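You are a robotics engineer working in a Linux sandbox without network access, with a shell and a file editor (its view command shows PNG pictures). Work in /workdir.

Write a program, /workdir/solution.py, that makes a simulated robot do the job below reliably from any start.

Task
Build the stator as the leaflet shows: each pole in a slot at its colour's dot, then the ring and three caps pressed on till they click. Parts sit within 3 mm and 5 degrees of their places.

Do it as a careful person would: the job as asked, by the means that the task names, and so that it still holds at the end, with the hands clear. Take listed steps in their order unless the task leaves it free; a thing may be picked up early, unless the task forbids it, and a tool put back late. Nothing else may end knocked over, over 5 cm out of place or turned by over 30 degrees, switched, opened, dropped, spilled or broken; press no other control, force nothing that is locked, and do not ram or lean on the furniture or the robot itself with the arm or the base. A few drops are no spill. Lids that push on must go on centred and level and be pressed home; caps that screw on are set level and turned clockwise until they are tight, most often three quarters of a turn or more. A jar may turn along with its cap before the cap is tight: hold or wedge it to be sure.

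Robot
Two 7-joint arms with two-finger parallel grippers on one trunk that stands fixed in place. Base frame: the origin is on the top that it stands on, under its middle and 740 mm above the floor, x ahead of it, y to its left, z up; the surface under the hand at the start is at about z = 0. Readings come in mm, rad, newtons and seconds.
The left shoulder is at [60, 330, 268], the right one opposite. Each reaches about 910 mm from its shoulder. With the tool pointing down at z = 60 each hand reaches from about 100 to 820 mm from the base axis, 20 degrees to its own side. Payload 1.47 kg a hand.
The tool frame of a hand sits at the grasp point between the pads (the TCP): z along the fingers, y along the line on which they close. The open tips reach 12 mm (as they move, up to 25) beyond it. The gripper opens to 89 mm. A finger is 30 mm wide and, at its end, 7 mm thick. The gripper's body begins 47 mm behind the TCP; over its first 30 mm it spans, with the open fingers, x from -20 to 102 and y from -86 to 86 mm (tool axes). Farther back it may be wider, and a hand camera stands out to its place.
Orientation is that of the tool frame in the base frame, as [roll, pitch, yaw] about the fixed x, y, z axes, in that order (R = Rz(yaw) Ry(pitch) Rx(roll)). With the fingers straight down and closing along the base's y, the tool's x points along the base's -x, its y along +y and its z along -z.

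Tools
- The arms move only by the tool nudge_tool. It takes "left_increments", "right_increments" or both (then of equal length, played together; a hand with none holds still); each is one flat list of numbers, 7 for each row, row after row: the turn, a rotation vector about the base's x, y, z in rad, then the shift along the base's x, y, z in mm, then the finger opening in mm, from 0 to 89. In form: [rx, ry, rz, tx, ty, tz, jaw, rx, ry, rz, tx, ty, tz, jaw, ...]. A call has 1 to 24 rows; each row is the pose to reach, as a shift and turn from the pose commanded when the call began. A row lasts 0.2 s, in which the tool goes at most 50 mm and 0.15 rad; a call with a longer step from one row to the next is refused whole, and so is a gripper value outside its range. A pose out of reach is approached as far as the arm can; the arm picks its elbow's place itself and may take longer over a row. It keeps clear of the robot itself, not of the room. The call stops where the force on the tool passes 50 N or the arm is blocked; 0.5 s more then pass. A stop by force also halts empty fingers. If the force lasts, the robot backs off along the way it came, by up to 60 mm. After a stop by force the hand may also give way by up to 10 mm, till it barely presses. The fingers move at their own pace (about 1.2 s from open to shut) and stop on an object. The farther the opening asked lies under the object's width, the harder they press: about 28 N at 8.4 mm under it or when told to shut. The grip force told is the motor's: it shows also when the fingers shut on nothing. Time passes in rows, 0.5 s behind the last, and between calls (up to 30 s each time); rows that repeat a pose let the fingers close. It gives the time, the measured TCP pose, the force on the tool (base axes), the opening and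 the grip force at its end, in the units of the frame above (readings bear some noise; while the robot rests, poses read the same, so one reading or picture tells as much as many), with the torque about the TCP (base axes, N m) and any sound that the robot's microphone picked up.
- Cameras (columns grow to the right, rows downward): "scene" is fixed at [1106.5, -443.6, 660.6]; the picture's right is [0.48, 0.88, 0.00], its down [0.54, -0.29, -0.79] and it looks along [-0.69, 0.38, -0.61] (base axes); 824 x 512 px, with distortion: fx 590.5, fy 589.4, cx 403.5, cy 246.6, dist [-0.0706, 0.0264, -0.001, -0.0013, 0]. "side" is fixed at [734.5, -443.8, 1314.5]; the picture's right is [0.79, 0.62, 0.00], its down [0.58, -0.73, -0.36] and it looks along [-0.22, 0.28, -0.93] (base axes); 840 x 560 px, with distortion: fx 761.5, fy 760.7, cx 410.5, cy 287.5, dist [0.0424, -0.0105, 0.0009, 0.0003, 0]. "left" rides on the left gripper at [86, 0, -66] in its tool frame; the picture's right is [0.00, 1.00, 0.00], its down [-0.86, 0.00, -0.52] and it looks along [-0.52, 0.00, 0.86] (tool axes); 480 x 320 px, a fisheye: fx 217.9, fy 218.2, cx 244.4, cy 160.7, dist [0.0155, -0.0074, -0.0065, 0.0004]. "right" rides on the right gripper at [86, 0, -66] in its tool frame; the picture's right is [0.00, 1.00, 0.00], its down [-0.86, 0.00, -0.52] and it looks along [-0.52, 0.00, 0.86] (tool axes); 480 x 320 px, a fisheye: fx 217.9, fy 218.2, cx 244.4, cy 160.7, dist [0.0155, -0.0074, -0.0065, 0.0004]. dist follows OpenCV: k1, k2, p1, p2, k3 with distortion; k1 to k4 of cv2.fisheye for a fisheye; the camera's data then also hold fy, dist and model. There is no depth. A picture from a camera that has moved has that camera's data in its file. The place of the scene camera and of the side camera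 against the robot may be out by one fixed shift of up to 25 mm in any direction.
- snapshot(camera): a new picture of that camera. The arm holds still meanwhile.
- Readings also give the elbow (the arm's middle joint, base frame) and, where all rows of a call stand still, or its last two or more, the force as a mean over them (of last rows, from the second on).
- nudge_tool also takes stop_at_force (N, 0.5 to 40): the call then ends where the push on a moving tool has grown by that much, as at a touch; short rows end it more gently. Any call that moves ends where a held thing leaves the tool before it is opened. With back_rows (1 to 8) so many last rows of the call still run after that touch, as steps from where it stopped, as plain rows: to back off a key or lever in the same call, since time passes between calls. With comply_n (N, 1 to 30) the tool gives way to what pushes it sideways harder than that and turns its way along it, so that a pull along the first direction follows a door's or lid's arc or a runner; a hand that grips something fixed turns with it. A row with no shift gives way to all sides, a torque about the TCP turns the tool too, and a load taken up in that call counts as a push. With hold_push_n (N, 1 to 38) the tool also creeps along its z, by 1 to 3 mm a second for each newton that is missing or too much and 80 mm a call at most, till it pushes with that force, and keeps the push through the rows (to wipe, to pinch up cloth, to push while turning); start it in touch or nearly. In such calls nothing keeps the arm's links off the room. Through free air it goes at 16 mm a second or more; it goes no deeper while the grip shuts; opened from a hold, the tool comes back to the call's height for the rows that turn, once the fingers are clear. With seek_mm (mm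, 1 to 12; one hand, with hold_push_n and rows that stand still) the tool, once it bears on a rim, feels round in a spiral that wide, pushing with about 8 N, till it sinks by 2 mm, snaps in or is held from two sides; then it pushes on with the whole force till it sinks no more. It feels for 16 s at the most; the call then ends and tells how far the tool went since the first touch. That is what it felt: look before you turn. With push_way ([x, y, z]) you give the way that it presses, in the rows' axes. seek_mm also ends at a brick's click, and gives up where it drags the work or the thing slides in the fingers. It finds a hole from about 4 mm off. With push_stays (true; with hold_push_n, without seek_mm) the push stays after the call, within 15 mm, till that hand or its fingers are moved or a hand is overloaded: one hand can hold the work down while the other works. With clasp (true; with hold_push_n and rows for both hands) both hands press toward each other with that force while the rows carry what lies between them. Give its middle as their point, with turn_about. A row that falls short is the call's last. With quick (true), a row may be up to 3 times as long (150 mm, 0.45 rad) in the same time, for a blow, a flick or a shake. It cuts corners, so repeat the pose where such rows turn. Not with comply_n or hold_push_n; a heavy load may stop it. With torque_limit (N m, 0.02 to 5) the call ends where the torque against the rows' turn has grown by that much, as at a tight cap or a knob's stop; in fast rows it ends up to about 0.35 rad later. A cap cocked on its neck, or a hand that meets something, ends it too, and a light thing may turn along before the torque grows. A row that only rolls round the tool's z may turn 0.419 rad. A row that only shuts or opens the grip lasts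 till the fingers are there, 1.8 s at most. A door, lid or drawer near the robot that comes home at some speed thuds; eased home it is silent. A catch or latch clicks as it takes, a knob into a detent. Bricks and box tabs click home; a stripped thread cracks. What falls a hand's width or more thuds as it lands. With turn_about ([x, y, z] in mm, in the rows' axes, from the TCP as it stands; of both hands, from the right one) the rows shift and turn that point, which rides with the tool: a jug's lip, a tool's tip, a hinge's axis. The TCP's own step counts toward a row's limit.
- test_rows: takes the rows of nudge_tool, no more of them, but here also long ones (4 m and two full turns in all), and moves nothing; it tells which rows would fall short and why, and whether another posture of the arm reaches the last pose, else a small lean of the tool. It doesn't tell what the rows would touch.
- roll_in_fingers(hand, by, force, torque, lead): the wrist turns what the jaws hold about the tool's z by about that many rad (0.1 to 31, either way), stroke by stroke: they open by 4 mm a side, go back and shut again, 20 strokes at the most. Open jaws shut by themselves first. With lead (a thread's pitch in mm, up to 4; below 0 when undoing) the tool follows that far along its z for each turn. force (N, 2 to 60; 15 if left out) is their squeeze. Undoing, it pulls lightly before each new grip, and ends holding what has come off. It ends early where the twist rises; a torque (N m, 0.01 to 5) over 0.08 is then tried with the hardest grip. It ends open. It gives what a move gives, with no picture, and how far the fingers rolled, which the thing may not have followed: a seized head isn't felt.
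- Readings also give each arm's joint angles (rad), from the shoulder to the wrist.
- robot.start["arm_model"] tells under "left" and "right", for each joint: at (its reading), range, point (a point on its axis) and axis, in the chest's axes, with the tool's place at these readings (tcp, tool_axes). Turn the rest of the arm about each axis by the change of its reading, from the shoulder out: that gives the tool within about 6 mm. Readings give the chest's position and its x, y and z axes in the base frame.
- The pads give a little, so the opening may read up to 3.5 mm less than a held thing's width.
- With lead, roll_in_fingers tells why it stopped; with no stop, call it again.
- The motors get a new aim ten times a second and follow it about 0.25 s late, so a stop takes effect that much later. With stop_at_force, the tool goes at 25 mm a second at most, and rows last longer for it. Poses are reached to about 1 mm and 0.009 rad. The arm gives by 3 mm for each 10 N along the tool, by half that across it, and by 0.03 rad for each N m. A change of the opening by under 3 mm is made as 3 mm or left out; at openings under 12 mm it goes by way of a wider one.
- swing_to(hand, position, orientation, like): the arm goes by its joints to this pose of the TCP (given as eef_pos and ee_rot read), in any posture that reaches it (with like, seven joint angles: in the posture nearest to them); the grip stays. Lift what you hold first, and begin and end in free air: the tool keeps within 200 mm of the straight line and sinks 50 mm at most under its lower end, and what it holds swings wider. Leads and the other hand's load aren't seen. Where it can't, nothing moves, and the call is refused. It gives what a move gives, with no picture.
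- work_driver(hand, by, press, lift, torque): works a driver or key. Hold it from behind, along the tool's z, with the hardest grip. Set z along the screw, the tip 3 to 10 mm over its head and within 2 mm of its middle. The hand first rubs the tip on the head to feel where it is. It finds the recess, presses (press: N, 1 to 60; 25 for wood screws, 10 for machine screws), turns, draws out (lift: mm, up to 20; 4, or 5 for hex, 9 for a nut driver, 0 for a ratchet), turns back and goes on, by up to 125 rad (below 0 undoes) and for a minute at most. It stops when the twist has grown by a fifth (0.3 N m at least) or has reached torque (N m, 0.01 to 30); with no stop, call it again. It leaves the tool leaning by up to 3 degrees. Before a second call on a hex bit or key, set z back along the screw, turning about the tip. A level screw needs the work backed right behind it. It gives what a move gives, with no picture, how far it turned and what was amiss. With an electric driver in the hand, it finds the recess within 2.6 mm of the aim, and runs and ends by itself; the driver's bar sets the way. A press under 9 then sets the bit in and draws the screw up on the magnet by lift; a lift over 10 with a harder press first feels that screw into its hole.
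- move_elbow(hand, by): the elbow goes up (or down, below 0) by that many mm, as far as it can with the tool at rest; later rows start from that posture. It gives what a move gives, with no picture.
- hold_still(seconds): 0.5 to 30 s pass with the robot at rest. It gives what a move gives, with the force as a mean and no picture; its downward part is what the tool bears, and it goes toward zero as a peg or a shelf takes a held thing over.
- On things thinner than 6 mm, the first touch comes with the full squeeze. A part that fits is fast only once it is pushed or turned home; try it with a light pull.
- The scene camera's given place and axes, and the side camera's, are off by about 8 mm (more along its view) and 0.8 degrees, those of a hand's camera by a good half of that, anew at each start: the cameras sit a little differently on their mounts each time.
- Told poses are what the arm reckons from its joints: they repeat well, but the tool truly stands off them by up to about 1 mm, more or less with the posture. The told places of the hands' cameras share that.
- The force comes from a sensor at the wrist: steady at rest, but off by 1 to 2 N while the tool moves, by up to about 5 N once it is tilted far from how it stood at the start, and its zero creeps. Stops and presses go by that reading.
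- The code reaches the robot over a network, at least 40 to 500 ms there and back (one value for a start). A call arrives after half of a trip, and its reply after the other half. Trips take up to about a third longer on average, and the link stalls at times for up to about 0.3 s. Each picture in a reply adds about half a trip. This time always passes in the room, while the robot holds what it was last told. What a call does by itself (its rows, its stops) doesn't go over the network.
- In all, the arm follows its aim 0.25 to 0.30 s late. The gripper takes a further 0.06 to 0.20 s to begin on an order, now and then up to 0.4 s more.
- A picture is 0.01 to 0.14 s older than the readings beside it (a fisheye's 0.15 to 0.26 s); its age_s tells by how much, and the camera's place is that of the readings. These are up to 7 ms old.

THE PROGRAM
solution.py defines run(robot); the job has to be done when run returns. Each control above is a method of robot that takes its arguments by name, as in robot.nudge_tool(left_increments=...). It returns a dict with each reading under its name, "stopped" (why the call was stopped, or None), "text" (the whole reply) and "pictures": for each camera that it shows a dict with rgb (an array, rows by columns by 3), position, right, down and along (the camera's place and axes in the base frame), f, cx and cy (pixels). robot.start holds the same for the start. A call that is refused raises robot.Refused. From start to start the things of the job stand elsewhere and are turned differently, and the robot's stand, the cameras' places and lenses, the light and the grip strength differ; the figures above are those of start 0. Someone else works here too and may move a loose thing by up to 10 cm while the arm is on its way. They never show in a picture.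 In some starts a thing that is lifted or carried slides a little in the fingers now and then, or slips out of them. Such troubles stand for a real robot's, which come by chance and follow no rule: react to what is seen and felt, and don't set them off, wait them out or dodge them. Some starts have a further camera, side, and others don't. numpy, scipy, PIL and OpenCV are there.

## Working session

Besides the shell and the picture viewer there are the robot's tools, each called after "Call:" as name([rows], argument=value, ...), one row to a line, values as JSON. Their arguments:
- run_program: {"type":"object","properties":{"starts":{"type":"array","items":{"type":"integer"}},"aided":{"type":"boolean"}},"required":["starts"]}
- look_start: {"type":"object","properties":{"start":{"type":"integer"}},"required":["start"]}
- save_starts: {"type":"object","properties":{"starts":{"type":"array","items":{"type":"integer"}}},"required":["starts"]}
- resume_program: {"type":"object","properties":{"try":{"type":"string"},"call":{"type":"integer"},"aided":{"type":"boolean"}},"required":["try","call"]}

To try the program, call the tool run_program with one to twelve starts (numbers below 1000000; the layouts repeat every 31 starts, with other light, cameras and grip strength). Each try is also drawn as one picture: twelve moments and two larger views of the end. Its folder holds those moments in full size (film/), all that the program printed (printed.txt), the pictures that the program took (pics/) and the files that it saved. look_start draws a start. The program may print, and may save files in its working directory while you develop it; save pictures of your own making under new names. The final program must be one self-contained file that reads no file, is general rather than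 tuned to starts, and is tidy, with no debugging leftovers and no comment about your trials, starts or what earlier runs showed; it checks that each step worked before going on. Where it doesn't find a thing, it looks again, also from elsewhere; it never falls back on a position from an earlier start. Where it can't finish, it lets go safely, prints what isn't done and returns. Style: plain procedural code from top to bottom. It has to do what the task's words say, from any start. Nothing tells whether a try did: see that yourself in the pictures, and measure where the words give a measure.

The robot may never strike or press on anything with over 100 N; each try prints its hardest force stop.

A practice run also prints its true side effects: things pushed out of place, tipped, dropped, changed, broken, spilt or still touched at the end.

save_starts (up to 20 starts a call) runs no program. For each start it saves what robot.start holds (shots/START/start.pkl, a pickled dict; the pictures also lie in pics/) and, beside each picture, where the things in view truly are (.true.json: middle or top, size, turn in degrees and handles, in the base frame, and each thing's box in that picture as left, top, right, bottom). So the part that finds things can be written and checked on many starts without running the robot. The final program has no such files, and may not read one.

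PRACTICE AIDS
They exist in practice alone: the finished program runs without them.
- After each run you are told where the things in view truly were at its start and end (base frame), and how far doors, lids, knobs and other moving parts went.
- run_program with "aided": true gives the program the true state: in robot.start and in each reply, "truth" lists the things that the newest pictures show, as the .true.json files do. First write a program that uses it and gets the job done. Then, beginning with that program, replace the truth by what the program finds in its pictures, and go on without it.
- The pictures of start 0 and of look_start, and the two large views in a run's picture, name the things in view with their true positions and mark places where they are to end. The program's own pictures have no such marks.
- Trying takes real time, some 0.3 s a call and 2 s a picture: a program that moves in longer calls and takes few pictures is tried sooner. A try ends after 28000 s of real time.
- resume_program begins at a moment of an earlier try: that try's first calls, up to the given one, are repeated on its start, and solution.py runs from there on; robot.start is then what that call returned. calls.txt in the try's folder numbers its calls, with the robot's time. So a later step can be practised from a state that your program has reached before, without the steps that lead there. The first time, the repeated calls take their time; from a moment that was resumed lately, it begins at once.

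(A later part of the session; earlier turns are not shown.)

```bash
cd /workdir; ls; ls src dev; wc -l src/*.py; cat dev/build.sh; diff -r src dev/src_037 && echo same
```

```text
dev
pics
runs
shots
solution.py
src
start0
view
dev:
_resume.py
bench.py
build.sh
cal0.pkl
cal10.pkl
calls.py
cam.py
caps.py
drops.py
ends.py
env.py
exp1.py
exp10.py
exp11.py
exp12.py
exp13.py
exp14.py
exp15.py
exp16.py
exp17.py
exp18.py
exp2.py
exp3.py
exp4.py
exp5.py
exp6.py
exp7.py
exp8.py
exp9.py
held.py
jaw.py
kin.py
lib0.py
lib1.py
lib2.py
moves.py
mute.txt
ov.py
pics.py
pins1.py
poles.pkl
poles2.pkl
post1.py
resume.sh
ring1.py
ring2.py
ring3.py
ring4.py
ring5.py
ring6.py
ring7.py
rings.pkl
rooms.pkl
shaft.pkl
sheet.py
short.py
src_013
src_018
src_021
src_031
src_034
src_036
src_037
starts.py
str1.py
strays.pkl
sub.py
swings.pkl
t1.py
t10.py
t11.py
t12.py
t13.py
t14.py
t15.py
t16.py
t17.py
t18.py
t19.py
t2.py
t20.py
t21.py
t22.py
t23.py
t24.py
t3.py
t30.py
t31.py
t32.py
t33.py
t34.py
t35.py
t36.py
t37.py
t38.py
t39.py
t4.py
t40.py
t41.py
t42.py
t43.py
t5.py
t50.py
t51.py
t52.py
t53.py
t54.py
t55.py
t56.py
t57.py
t58.py
t59.py
t6.py
t60.py
t61.py
t62.py
t63.py
t64.py
t65.py
t7.py
t70.py
t71.py
t72.py
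t73.py
t74.py
t8.py
t9.py
trace.py
yaws.pkl

src:
10_head.py
20_camera.py
25_parts.py
30_arm.py
40_room.py
50_motion.py
60_vision.py
70_carrier.py
80_handling.py
85_strays.py
90_job.py
   69 src/10_head.py
   58 src/20_camera.py
   76 src/25_parts.py
   48 src/30_arm.py
  112 src/40_room.py
  336 src/50_motion.py
  294 src/60_vision.py
  166 src/70_carrier.py
  320 src/80_handling.py
  151 src/85_strays.py
  309 src/90_job.py
 1939 total
#!/bin/bash
cd /workdir; python - "$@" <<'P'
import sys,glob
parts=[open(f).read().strip('\n') for f in sorted(glob.glob('src/*.py'))]
s='\n\n\n'.join(parts)+'\n'
for f in sys.argv[1:]: s+=open(f).read()
compile(s,'solution.py','exec');open('solution.py','w').write(s);print(len(s.split('\n')),'lines')
P
same
```

```bash
cd /workdir; cat src/90_job.py
```

```text
# ---------------------------------------------------------------- fitting

def fitting_pose(grip):
    """The tool's pose when the held part sits in its place."""
    p, angle = seat(grip.hold.kind, grip.index)
    R = pointing_down(angle + grip.turn)
    return p - R @ S.held[grip.hand].p, R


def line_up(grip, gap):
    """Brings the held part over its place, `gap` higher than it will sit, measuring the carrier on the way."""
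    hand = grip.hand
    for _ in range(3):
        p, R = fitting_pose(grip)
        q, cost = station(hand, p, R, S.held[hand].width)
        if not np.isfinite(cost):
            raise Setback("the place is out of this hand's reach")
        travel(hand, q)
        if not locate_carrier(take_picture(hand)):
            S.stator_looks = 3
            raise Setback("the carrier's dots do not show")
        if norm(fitting_pose(grip)[0] - p) < 15:
            break
    p, R = fitting_pose(grip)
    move(hand, p + (gap + 6) * UP, R, stop_at_force=8)
    locate_carrier(take_picture(hand))


def height(hand):
    return tool_pose(hand)[0][2]


def feel_in(grip, gap, entered, force):
    """Lowers the part gently and, where it meets a rim, feels round till it gets within `entered` of its seat."""
    hand = grip.hand
    line_up(grip, gap)
    for search in (2, 2.5, 4):
        p, R = fitting_pose(grip)
        move_exactly(hand, p + gap * UP, R, stop_at_force=8)
        move(hand, S.aim[hand][0] - (gap + 2) * UP, step=2.5, stop_at_force=4)
        if entered < height(hand) - p[2] < gap + 2:
            press(hand, force, seek_mm=search)
        if height(hand) - p[2] < entered:
            return
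        rise_to(hand, p[2] + gap + 6, step=5)
        locate_carrier(take_picture(hand))
    S.stator_looks = 3
    raise Setback("the part does not go in")


def push_home(hand, top, opening, forces, clicks=-np.inf):
    """Feels with the finger tips whether the part's top is at this point; pushes while it is higher or a click is due."""
    level = top[2] + tip_reach(opening) + 2
    rise_to(hand, level + 14)
    set_jaw(hand, opening)
    move(hand, at_height(top, level + 12), stop_at_force=6)
    move(hand, at_height(S.aim[hand][0], level - 6), step=2, stop_at_force=6)
    for force in forces:
        if -2.5 < height(hand) - level < 8 and (height(hand) - level > 1.2 or S.clicks < clicks):
            press(hand, force)
    miss = height(hand) - level
    rise_to(hand, level + 20)
    if abs(miss) > 2.5:
        S.stator_looks = 3
        raise Setback(f"the part's top is {miss:.0f} mm off its height")


def fit_pole(grip):
    hand = grip.hand
    feel_in(grip, 29, 12, 8)
    move(hand, S.aim[hand][0] + UP)
    set_jaw(hand, 29)
    S.held[hand] = None
    middle, angle = seat(grip.hold.kind, grip.index)
    push_home(hand, middle - 2.5 * heading(angle) + 17.1 * UP, 0, (15, 28))


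def straighten_pole(kind, index):
    """Turns a fitted pole square to its slot by gripping its flanges."""
    hand, R, _ = go_over_slot(kind, index)
    middle, angle = seat(kind, index)
    set_jaw(hand, 34)
    move_exactly(hand, middle + 0.6 * heading(angle) + 50 * UP, R, stop_at_force=6)
    if not move(hand, S.aim[hand][0] - 12 * UP, step=2, stop_at_force=3):
        set_jaw(hand, 16)
        set_jaw(hand, 29)
    rise_to(hand, HOVER)


def poles_sit_well():
    """Checks the poles by their pins, as later work can turn them in their slots; sets those straight that need it."""
    shifts = {place: [] for place in S.fitted}
    cams = look_at_stator()
    for cam in cams:
        locate_carrier(cam)
        for place in S.fitted:
            middle, angle = seat(*place)
            shift = find_pins(close_up(cam, middle, POLE.radius + 5), middle, rot_z(angle), 3.5)
            shifts[place] += [] if shift is None else [shift[1]]
    amiss = [place for place, seen in shifts.items() if len(seen) < len(cams) / 2]
    turned = [place for place, seen in shifts.items() if place not in amiss and abs(np.median(seen)) > 1.15]
    for place in amiss:
        S.fitted.remove(place)
        S.stator_looks = 3
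    for place in turned:
        straighten_pole(*place)
    return not amiss + turned


def click_home(grip, clicks, top, tips_apart, opening):
    """Lets go of the part and presses on its top till the clicks reach this count. Without a click it must bear a light pull."""
    hand, hold, (p, R) = grip.hand, S.held[grip.hand], fitting_pose(grip)
    set_jaw(hand, opening)
    S.held[hand] = None
    move(hand, S.aim[hand][0], R)
    push_home(hand, seat(hold.kind, grip.index)[0] + top * UP, tips_apart, (26, 32, 38), clicks)
    if S.clicks < clicks:
        set_jaw(hand, opening)
        move(hand, p + 2 * UP, step=4, stop_at_force=5)
        shut_on_part(hand)
        if not move(hand, S.aim[hand][0] + 12 * UP, step=1, stop_at_force=2.5):
            S.held[hand] = hold
            raise Setback("the part does not click")
        set_jaw(hand, opening)
        S.clicks = clicks


def ring_on_shaft(cam):
    """The best fit to the picture of a ring that sits on the shaft."""
    locate_carrier(cam)
    p, angle = seat("ring", 0)
    cam.valid &= ~silhouettes(cam, [(*p[:2], SHAFT[0] + 1, SHAFT[1], RING_SEAT)])
    view, freedom = close_up(cam, p, RING.radius + 5), np.diag([1.5, 1.5, 1.5, 0, 0, 1])[[0, 1, 2, 5]]
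    fit = min((refine_pose(view, "ring", RING, p + 1.5 * UP, rot_z(angle + turn), freedom, rounds=4)
               for turn in np.linspace(-0.12, 0.12, 5)), key=lambda fit: fit.misfit)
    return refine_pose(view, "ring", RING, fit.p, fit.R, freedom, rounds=12)


def fit_ring(grip):
    """The key leaves the ring some play, and the click fixes its turn; so it is set straight before it is pressed."""
    hand, clicks = grip.hand, S.clicks + 1
    feel_in(grip, 26, 12, 10)
    for _ in range(4):
        set_jaw(hand, 70)
        turn = wrap(azimuth(ring_on_shaft(take_picture(hand)).R[:, 0]) - seat("ring", 0)[1])
        if abs(turn) < np.radians(1.5) or S.clicks >= clicks:
            return click_home(grip, clicks, 3, 43, 70)
        shut_on_part(hand)
        move(hand, S.aim[hand][0], rot_z(-turn) @ S.aim[hand][1])
    raise Setback("the ring cannot be set straight")


def fit_cap(grip):
    clicks = S.clicks + 1
    feel_in(grip, 14, 7, 8)
    if S.clicks < clicks:
        press(grip.hand, 16)
    click_home(grip, clicks, HALF_HEIGHT["cap"], 0, 22)


def install(kind, places):
    """Fits one part of this kind in one of the places and gives that place."""
    clicks, grip = S.clicks, None
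    for _ in range(30):
        if S.reply["clock"] > TIME_LIMIT:
            raise Setback("the time is up")
        try:
            if grip and S.clicks > clicks:  # it has clicked home, whatever went wrong after that
                if S.held[grip.hand]:
                    S.held[grip.hand] = None
                    set_jaw(grip.hand, width(grip.hand) + 10)
                return grip.index
            clear_hands(places)
            part = None if S.stator_looks else find_part(kind)
            if part is None:
                index = recover(kind, places)
                if index is not None:
                    return index
                continue
            S.in_vain.append((kind, part.p))  # until the part is in the fingers
            grip = plan_fitting(part, places) if part.R[2, 2] > 0.7 else None
            if grip:
                pick_up(grip, part)
                {"ring": fit_ring, "cap": fit_cap}.get(kind, fit_pole)(grip)
                return grip.index
            rearrange(part, places)
        except (Setback, S.robot.Refused, ValueError, cv2.error) as setback:
            print(f"{NAMES[kind]}: {setback}; trying again.")
    raise Setback(f"no attempt with the {NAMES[kind]} worked")


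# ---------------------------------------------------------------- the job

def look_round():
    """Pictures from all round, taken with both hands high up."""
    cams = []
    for hand in HANDS:
        p, R = link_frames(hand, joints(hand))[-1]
        q = postures(hand, at_height(p, 360), R)
        q = q[np.argmin(norm(q - joints(hand)))]
        for q7 in np.sign(q[6]) * np.array([2.4, 0.8, -0.8, -2.4]):
            swing(hand, np.r_[q[:6], q7])
            cams.append(take_picture(hand))
    return cams


def measure_carrier():
    """Sets up the hands' cameras on the carrier and reads its dots and its key; gives the pictures, or none if it fails."""
    S.dot_colours, cams = np.zeros((9, 3)), []
    for hand in sorted(HANDS, key=lambda hand: norm(SHOULDER[hand] - S.centre)):
        for _ in range(3):
            try:
                cams += calibrate(hand)
                S.calibrated = sorted({hand, *S.calibrated})
                break
            except Setback as setback:
                print(f"Measuring with the {hand} hand: {setback}.")
    keys = sum((key_scores(cam) for cam in cams), np.zeros(9))
    S.key = int(np.argmax(keys))
    dots_read = S.dot_colours.any(1).all() and (np.bincount(np.argmax(S.dot_colours, 1), minlength=3) == 3).all()
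    return cams if dots_read and keys[S.key] > 1.5 * np.sort(keys)[-2] else []


def survey():
    """Maps the room and finds the carrier and the loose parts."""
    wide = look_round()
    views = wide
    for attempt in range(5):
        places = carrier_candidates(views + [take_picture(name) for name in S.fixed_cameras])
        if places:
            S.centre = places[attempt // 2 % len(places)]
            map_room(wide, S.centre)
            S.resting = {hand: resting_postures(hand) for hand in HANDS}
            close = measure_carrier()
            if close:
                cams = [remounted(cam, S.mount[cam.name]) for cam in wide] + close
                fit_leaflet(cams)
                for cam in cams:
                    note_parts(cam)
                return
            for hand in HANDS:
                step_aside(hand, np.array([[*S.centre, 250]]))
        views = [take_picture(hand) for hand in HANDS] if places else look_round()
    raise Setback("the carrier was not found")


def open_places(kind):
    return [index for index in S.places[kind] if (kind, index) not in S.fitted]


def fit_all(kinds):
    for kind in kinds:
        while open_places(kind):
            S.fitted.append((kind, install(kind, open_places(kind))))


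def build():
    """Follows the leaflet: the poles colour by colour, the ring, the caps."""
    S.places = {colour: np.flatnonzero(np.argmax(S.dot_colours, 1) == k) for k, colour in enumerate(COLOURS)}
    S.places.update(ring=[0], cap=[0, 1, 2])
    for _ in range(4):
        fit_all(COLOURS)
        try:
            clear_hands([])
            if poles_sit_well():
                break
        except Setback as setback:
            print(f"Checking the poles: {setback}.")
    else:
        print("A pole may not sit quite straight.")
    fit_all(COLOURS + ("ring", "cap"))


def withdraw():
    """Puts down whatever the hands still hold and takes them away from the stator."""
    for _ in range(3):
        try:
            clear_hands([])
            for hand in S.resting:
                if norm((tool_pose(hand)[0] - S.centre)[:2]) < 150:
                    step_aside(hand, np.array([[*S.centre, 150]]))
            return
        except Setback as setback:
            print(f"Withdrawing: {setback}.")
    for hand in HANDS:
        if S.held[hand]:
            move(hand, at_height(S.aim[hand][0], 28), step=8, stop_at_force=3)
            set_jaw(hand, width(hand) + 20)
            rise_to(hand, HOVER)


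def run(robot):
    S.robot, S.reply, S.random = robot, robot.start, np.random.default_rng(0)
    S.fixed_cameras = [name for name in robot.start["pictures"] if name not in HANDS]
    S.aim, S.settled = {hand: tool_pose(hand) for hand in HANDS}, True
    S.jaw, S.held, S.mount = dict.fromkeys(HANDS, 89.0), dict.fromkeys(HANDS), dict.fromkeys(HANDS, np.zeros(6))
    S.failed, S.blocked, S.resting, S.calibrated = {hand: [] for hand in HANDS}, [], {}, []
    S.yaw, S.loose, S.in_vain, S.fitted, S.clicks, S.stator_looks = 0.0, [], [], [], 0, 0
    try:
        survey()
        build()
        print("The stator is built." if S.clicks >= 4 else "Not done: a part that had clicked has come loose again.")
    except Setback as setback:
        missing = {kind: (1 if kind == "ring" else 3) - sum(other == kind for other, _ in S.fitted) for kind in NAMES}
        print(f"Not done, as {setback}: " + ", ".join(f"{count} x {NAMES[kind]}" for kind, count in missing.items() if count) + ".")
    try:
        withdraw()
    except Setback as setback:
        print(f"Not done: clearing the hands, as {setback}.")
```

```bash
cd /workdir; cat src/50_motion.py
```

```text
# ---------------------------------------------------------------- keeping clear

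# Balls (x, y, z, radius) that wrap each link in its own frame.
LINK_BALLS = [
    [(0, 15, 0, 55), (0, -65, 0, 55), (0, 10, 90, 48), (0, -50, 90, 48), (0, 0, 170, 52)],
    [(-35, 25, -65, 48), (-35, -25, -65, 48), (0, 45, 0, 50), (0, -45, 0, 50)],
    [(-65, 25, 65, 46), (-65, -25, 65, 46), (-77, 0, 135, 46), (-77, 0, 190, 46)],
    [(0, 45, -90, 42), (0, -45, -90, 42), (0, 60, 0, 44), (0, -60, 0, 44)],
    [(-20, 0, 10, 50), (-76, 0, 5, 48), (-76, 0, 55, 45)],
    [(0, 0, -145, 46), (0, 24, -88, 40), (0, -24, -88, 40), (-40, 0, -102, 32), (55, 0, -100, 22), (86, 0, -74, 25)],
]
UPPER_BALLS, WRIST_BALLS, BODY_BALLS = slice(0, 5), slice(13, None), slice(2, 26)
# The mast and the arms' columns, with the margin that the robot keeps from them.
MAST_BALLS = np.array([(-90, 0, 105, 34)] + [(-0.25 * (z - 100), 0, z, 31) for z in range(115, 800, 35)], float)
MAST_FOOT, MAST_PLATE = [(0, 0, 56, 42), (0, 0, 46, 90)], ((-27, 0, 94), (98, 25, 9))
COLUMN_BALLS = {hand: np.array([(*SHOULDER[hand][:2], z, 70) for z in range(-15, 290, 42)]) for hand in HANDS}
# The room that an arm needs wherever it rests.
RESTING_BALLS = {hand: np.vstack([COLUMN_BALLS[hand], (*SHOULDER[hand], 88), (*SHOULDER[hand] + 90 * UP, 75)])
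                 for hand in HANDS}
TRANSIT_FLOOR, HOVER = 86.0, 160.0
LOWEST_ELBOW = 1.05  # the upper arm's greatest lean from upright
EASY = 12.0  # a posture that costs more than this is avoided


def other_hand(hand):
    return HANDS[1 - HANDS.index(hand)]


def tip_reach(opening):
    """How far the finger tips reach beyond the TCP at this opening."""
    return np.interp(opening, [0, 13, 25, 40, 50, 60, 89], [24.2, 24.9, 24.9, 23.9, 22.6, 20.8, 12.0])


def finger_balls(opening):
    half, tip = opening / 2, tip_reach(opening)
    return [(x, side * (half + y), tip - z, r) for side in (-1, 1)
            for x, y, z, r in ((-9, 4, 8, 7), (9, 4, 8, 7), (0, 10, 32, 17), (0, 18, 68, 24))]


def arm_balls(hand, q, opening):
    """Balls round the arm, its fingers and what they hold, for postures q."""
    held = S.held[hand]
    tool = LINK_BALLS[-1] + finger_balls(opening) + ([(*held.p, SHAPES[held.kind].radius)] if held else [])
    balls = []
    for (origin, axes), local in zip(link_frames(hand, q), LINK_BALLS[:-1] + [tool]):
        local = np.array(local, float)
        centres = origin[..., None, :] + local[:, :3] @ np.swapaxes(axes, -1, -2)
        balls.append(np.concatenate([centres, np.broadcast_to(local[:, 3:], centres.shape[:-1] + (1,))], -1))
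    return np.concatenate(balls, -2)


def balls_now(hand):
    return arm_balls(hand, joints(hand), S.jaw[hand])


def distance_to(things, points):
    """Distance of the points from the nearest of the things, which are upright cylinders (x, y, radius, height)."""
    things = np.reshape(things, (-1, 4))
    beside = norm(points[..., None, :2] - things[:, :2]) - things[:, 2]
    return np.hypot(np.maximum(beside, 0), np.maximum(points[..., 2:] - things[:, 3], 0)).min(-1, initial=np.inf)


def gap_between(a, b):
    """The smallest gap between the balls b and each set of balls in a."""
    squares = (a[..., :3] ** 2).sum(-1)[..., None] + (b[..., None, :, :3] ** 2).sum(-1) - 2 * a[..., :3] @ np.swapaxes(b[..., :3], -1, -2)
    return (np.sqrt(abs(squares)) - a[..., :, None, 3] - b[..., None, :, 3]).min((-2, -1))


def spare_room(hand, q, opening, floor=-np.inf, things=()):
    """Spare room round the arm in postures q: to things nearby, to the floor given, and to the partition."""
    balls = arm_balls(hand, q, opening)
    centres, z, radii, wrist = balls[..., :3], balls[..., 2], balls[..., 3], balls[..., WRIST_BALLS, :]
    gaps = np.min([to_leaflet(centres) - np.minimum(0.4 * radii, 12), distance_to([*things, *MAST_FOOT], centres),
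                   np.maximum(on_grid(S.to_bins, centres) - 20, z - BIN_HEIGHT),
                   norm(np.maximum(abs(centres - MAST_PLATE[0]) - MAST_PLATE[1], 0)) - 4], 0)
    nearby = np.min([(gaps - radii).min(-1), gap_between(wrist, balls[..., UPPER_BALLS, :]),
                     gap_between(balls, np.vstack([MAST_BALLS, RESTING_BALLS[other_hand(hand)]])),
                     gap_between(wrist, COLUMN_BALLS[hand]), (z - radii)[..., BODY_BALLS].min(-1)], 0)
    # The elbow strays from the planned way more than the shoulder and the hand do.
    margins = (8, min(55, S.wall[1] - SHOULDER[hand] @ S.wall[0] - 66))
    partition = S.wall[1] - centres @ S.wall[0] - radii - np.interp(z, (270, 380), margins)
    return np.stack([nearby, (z - radii).min(-1) - floor, partition.min(-1)], -1)


def is_clear(hand, q):
    """Whether the arm with its fingers open is free in all the postures q."""
    return (spare_room(hand, q, 89) > 0).all()


def strain(q):
    """Grows as a posture nears a joint's limit, a straight, folded or low elbow, or a straight wrist."""
    spare = np.minimum(q - JOINT_LOW, JOINT_HIGH - q)
    return (30 * np.maximum(0, np.array([0.3, 0.3, 0.3, 0.15, 0.3, 0.2, 0.65]) - spare).sum(-1)
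            + 6 * np.maximum(0, 1.1 - q[..., 3]) + 25 * np.maximum(0, q[..., 3] - 2.6) + 20 * np.maximum(0, 0.4 - abs(q[..., 5]))
            + 60 * np.maximum(0, abs(q[..., 1]) - LOWEST_ELBOW) * (q[..., 3] > 1.2))


def effort(hand, q, start):
    """Cost of going from `start` to postures q; a high elbow is liked, postures near those that failed are not."""
    cost = strain(q) + 0.4 * norm(q - start) + 10 - link_frames(hand, q)[1][0][:, 2] / 60 + 4 * (q[:, 5] < 0)
    return cost + sum(4 * np.exp(-norm((q - failed)[:, :6]) ** 2 / 0.5) for failed in S.failed[hand])


def station(hand, p, R, opening, things=(), start=None):
    """The best posture over the pose p, R from which the tool can go straight down to it, and its cost."""
    rise = max(HOVER - p[2], 0)
    low = postures(hand, p, R)
    high = postures(hand, p + rise * UP, R) if len(low) else low
    if not len(high):
        return None, np.inf
    cost = effort(hand, high, joints(hand) if start is None else start)
    best = np.argsort(cost)[:160:4]
    high, cost = high[best], cost[best]
    elbows = [link_frames(hand, q)[1][0] for q in (low, high)]
    apart = norm(high[:, None] - low) + norm(elbows[1][:, None] - elbows[0]) / 100
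    low = low[np.argmin(apart, 1)]
    room = spare_room(hand, np.array([low, (low + high) / 2, high]), opening, things=things).min(0)
    cost += strain(low) + 0.1 * np.maximum(0, 35 - room[:, 0]) + 0.3 * np.maximum(0, 8 - room.min(1))
    cost += sum(8 * np.exp(-(norm(p - at) / 40) ** 2 - (norm(rotvec(R @ axes.T)) / 0.3) ** 2) for at, axes in S.blocked)
    cost[(room < 0).any(1) | (apart.min(1) > 0.5 + rise / 60)] = np.inf
    return high[np.argmin(cost)], cost.min()


def steps_between(a, b):
    return np.linspace(a, b, int(norm(b - a) / 0.05) + 2)


def level_way(hand, start, goal):
    """Postures from start to goal that keep the tool just over the straight line between the two."""
    way = np.linspace(start, goal, int(norm((goal - start)[:6]) / 0.7) + 2)
    p, R = link_frames(hand, way)[-1]
    for k, place in list(enumerate(np.linspace(p[0], p[-1], len(way))))[1:-1]:
        q = postures(hand, place + 25 * UP, R[k])
        if len(q):
            way[k] = q[np.argmin(norm(q - way[k]))]
    return way


def find_way(hand, start, goal):
    """Postures that lead from start to goal with straight joint moves between them, or None. Parts are carried low."""
    other_balls, ceiling = balls_now(other_hand(hand)), 280 if S.held[hand] else 520

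    def room(q):
        p, R = link_frames(hand, q)[-1]
        limits = [gap_between(arm_balls(hand, q, S.jaw[hand]), other_balls) - 25, ceiling - p[..., 2],
                  -100 * R[..., 2, 2] - 50, 150 - on_grid(S.to_mat, p)]
        return np.concatenate([np.stack(limits, -1), spare_room(hand, q, S.jaw[hand], TRANSIT_FLOOR)], -1)

    if room(goal)[0] < 0:
        return None
    needed = np.minimum(room(np.array([start, goal])).min(0) - 3, 4)

    def is_free(a, b):
        return (room(steps_between(a, b)) > needed).all()

    for way in [level_way(hand, start, goal)] * bool(S.held[hand]) + [(start, goal)]:
        if all(is_free(a, b) for a, b in zip(way, way[1:])) and norm(np.diff(way, axis=0)).sum() < 1.4 * norm(goal - start) + 0.1:
            return list(way[1:])
    # Grow a tree of free moves from each end until they meet.
    trees = [[[start]], [[goal]]]
    for turn in range(600):
        grown, waiting, ceiling = trees[turn % 2], trees[1 - turn % 2], min(ceiling + 1, 520)
        tries = start + (goal - start) * S.random.random((40, 1)) + S.random.normal(0, min(0.3 + turn / 150, 1.2), (40, 7))
        tries = np.clip(tries, JOINT_LOW + 0.15, JOINT_HIGH - 0.15)
        tries[:, 1] = tries[:, 1].clip(-LOWEST_ELBOW, LOWEST_ELBOW)
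        tries = tries[(room(tries) > needed).all(1) & (tries[:, 3] > 0.6)]
        if not len(tries):
            continue
        branch = min(grown, key=lambda way: norm(way[-1] - tries[0]))
        via = branch[-1] + (tries[0] - branch[-1]) * min(1, 1.2 / norm(tries[0] - branch[-1]))
        if not is_free(branch[-1], via):
            continue
        grown.append(branch + [via])
        facing = min(waiting, key=lambda way: norm(way[-1] - via))
        if is_free(via, facing[-1]):
            way = (grown[-1] + facing[::-1])[::-1 if turn % 2 else 1]
            short = [0]
            while short[-1] < len(way) - 1:
                short.append(next(k for k in range(len(way) - 1, 0, -1)
                                  if k == short[-1] + 1 or is_free(way[short[-1]], way[k])))
            return [way[k] for k in short[1:]]
    return None


# ---------------------------------------------------------------- moving

LOST = "left the tool"  # the robot's words when a thing slips out of the fingers


def joints(hand):
    return np.array(S.reply[hand + "_joint angles"])


def tool_pose(hand):
    return np.array(S.reply[hand + "_eef_pos"], float), Rotation.from_euler("xyz", S.reply[hand + "_ee_rot"]).as_matrix()


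def width(hand):
    return S.reply[hand + "_width"]


def listen(reply):
    """Counts the clicks heard, less the parts heard coming loose."""
    heard = reply.get("heard") or ""
    S.clicks += heard.count("snap") + heard.count("click") - heard.count("pop")
    return reply


def take_reply(hand, reply, p, R, settled, expected="as much as was asked"):
    """Notes a move's readings and the pose commanded after it. Gives why it stopped, if that was to be expected."""
    stop = reply["stopped"] or ""
    S.reply, S.settled = listen(reply), settled and not stop
    S.aim[hand] = tool_pose(hand) if stop else (p, R)
    if S.held[hand] if LOST in stop else stop and expected not in stop:
        raise Setback(stop)
    return stop


def swing(hand, q, halvings=3):
    """Goes to the posture by the joints; a step that the robot refuses is made in two halves."""
    p, R = link_frames(hand, q)[-1]
    try:
        reply = S.robot.swing_to(hand=hand, position=p.tolist(), like=q.tolist(),
                                 orientation=Rotation.from_matrix(R).as_euler("xyz").tolist())
    except S.robot.Refused as refusal:
        if not halvings:
            raise Setback(f"the {hand} arm cannot swing there ({refusal})")
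        swing(hand, (joints(hand) + q) / 2, halvings - 1)
        return swing(hand, q, halvings - 1)
    take_reply(hand, reply, p, R, False)
    if norm(balls_now(hand) - arm_balls(hand, q, S.jaw[hand])).max() > 50:
        raise Setback(f"the {hand} arm has taken another posture than was asked")


def follow_way(hand, goal):
    """Goes to the posture on a free way, in swings short enough to keep to it; tells whether there was one."""
    way = find_way(hand, joints(hand), goal)
    S.failed[hand].append(goal)
    for a, b in zip([joints(hand)] + way, way) if way else []:
        through_straight_wrist = 4 * (min(a[5], b[5]) < 0.3 and max(a[5], b[5]) > -0.3)
        count = int(max(norm((b - a)[:6]), through_straight_wrist * abs(b[5] - a[5]))) + 1
        for q in np.linspace(a, b, count + 1)[1:]:
            swing(hand, q)
    if way:
        S.failed[hand].pop()
    return bool(way)


def resting_postures(hand):
    """Easy postures with the hand high over the mat."""
    spots = [(at_height(SHOULDER[hand] + reach * heading(yaw), 340), yaw)
             for yaw in np.radians(np.arange(-120, 121, 15)) for reach in (290, 380)]
    q = np.vstack([postures(hand, p, pointing_down(yaw))[::4] for p, yaw in spots if on_grid(S.to_mat, p) < 140])
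    q = q[effort(hand, q, q) < 0.6 * EASY]
    return q[(spare_room(hand, q, 89) > (20, 0, 5)).all(1)]


def step_aside(hand, busy):
    """Takes the arm to a resting posture well away from the balls `busy`."""
    q = S.resting[hand]
    gaps = np.array([gap_between(balls, busy) for balls in arm_balls(hand, q, S.jaw[hand])])
    for _ in range(3):
        if not len(q) or follow_way(hand, q[np.argmin(effort(hand, q, joints(hand)) - 2 * np.sqrt(gaps.clip(0, 150)))]):
            return


def travel(hand, goal):
    """Goes to the posture. The other arm makes room; if that is not enough, this one first draws back."""
    other = other_hand(hand)
    for draw_back in (False, True):
        if draw_back:
            step_aside(hand, balls_now(other))
        busy = arm_balls(hand, np.linspace(joints(hand), goal, 6), S.jaw[hand]).reshape(-1, 4)
        if gap_between(balls_now(other), busy) < 70:
            step_aside(other, busy)
        if follow_way(hand, goal):
            return
    raise Setback(f"there is no free way for the {hand} arm")


def move(hand, p, R=None, step=25.0, settle=2, **options):
    """Takes the tool straight to the pose; tells whether the touch asked for in the options ended the move."""
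    p0, R0 = S.aim[hand]
    R = R0 if R is None else R
    turn = rotvec(R @ R0.T)
    count = int(np.clip(np.ceil(max(norm(p - p0) / step, norm(turn) / 0.1)), 1, 24 - settle))
    rows = [[*(turn * k / count), *((p - p0) * k / count), S.jaw[hand]] for k in [*range(1, count + 1)] + [count] * settle]
    reply = S.robot.nudge_tool(**{hand + "_increments": np.ravel(rows).tolist()}, **options)
    stop = take_reply(hand, reply, p, R, True)
    if LOST in stop:  # empty finger tips have only come off what they pressed on
        return move(hand, p, R, step, settle, **options)
    return bool(stop)


def move_exactly(hand, p, R, **options):
    """Moves to the pose and takes out what the arm falls short by."""
    touched = move(hand, p, R, **options)
    at, axes = tool_pose(hand)
    if norm(at - p) > 8 and not touched:
        S.blocked.append((p, R))
        raise Setback(f"the {hand} arm falls short of the pose")
    if not touched and (norm(at - p) > 0.6 or norm(rotvec(R @ axes.T)) > 0.008):
        move(hand, 2 * p - at, R @ axes.T @ R)


def push_down(hand, force, **options):
    reply = S.robot.nudge_tool(**{hand + "_increments": [0, 0, 0, 0, 0, 0, S.jaw[hand]] * 12}, hold_push_n=force, **options)
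    stopped = take_reply(hand, reply, *S.aim[hand], False, expected="")
    S.aim[hand] = tool_pose(hand)
    return stopped


def press(hand, force, **seeking):
    """Pushes straight down, feeling round if asked, then eases off."""
    if not push_down(hand, force, **seeking):
        push_down(hand, 2)


def rise_to(hand, z, step=25.0):
    p = S.aim[hand][0]
    if p[2] < z - 1:
        move(hand, at_height(p, z), step=step)
        if norm(tool_pose(hand)[0] - S.aim[hand][0]) > 1.5:  # a push has left its mark on the commanded pose
            S.aim[hand] = tool_pose(hand)


def set_jaw(hand, opening):
    if S.jaw[hand] != min(opening, 89):
        S.jaw[hand] = float(min(opening, 89))
        move(hand, S.aim[hand][0], settle=1)


def rest():
    S.reply, S.settled = listen(S.robot.hold_still(seconds=0.5)), True
```

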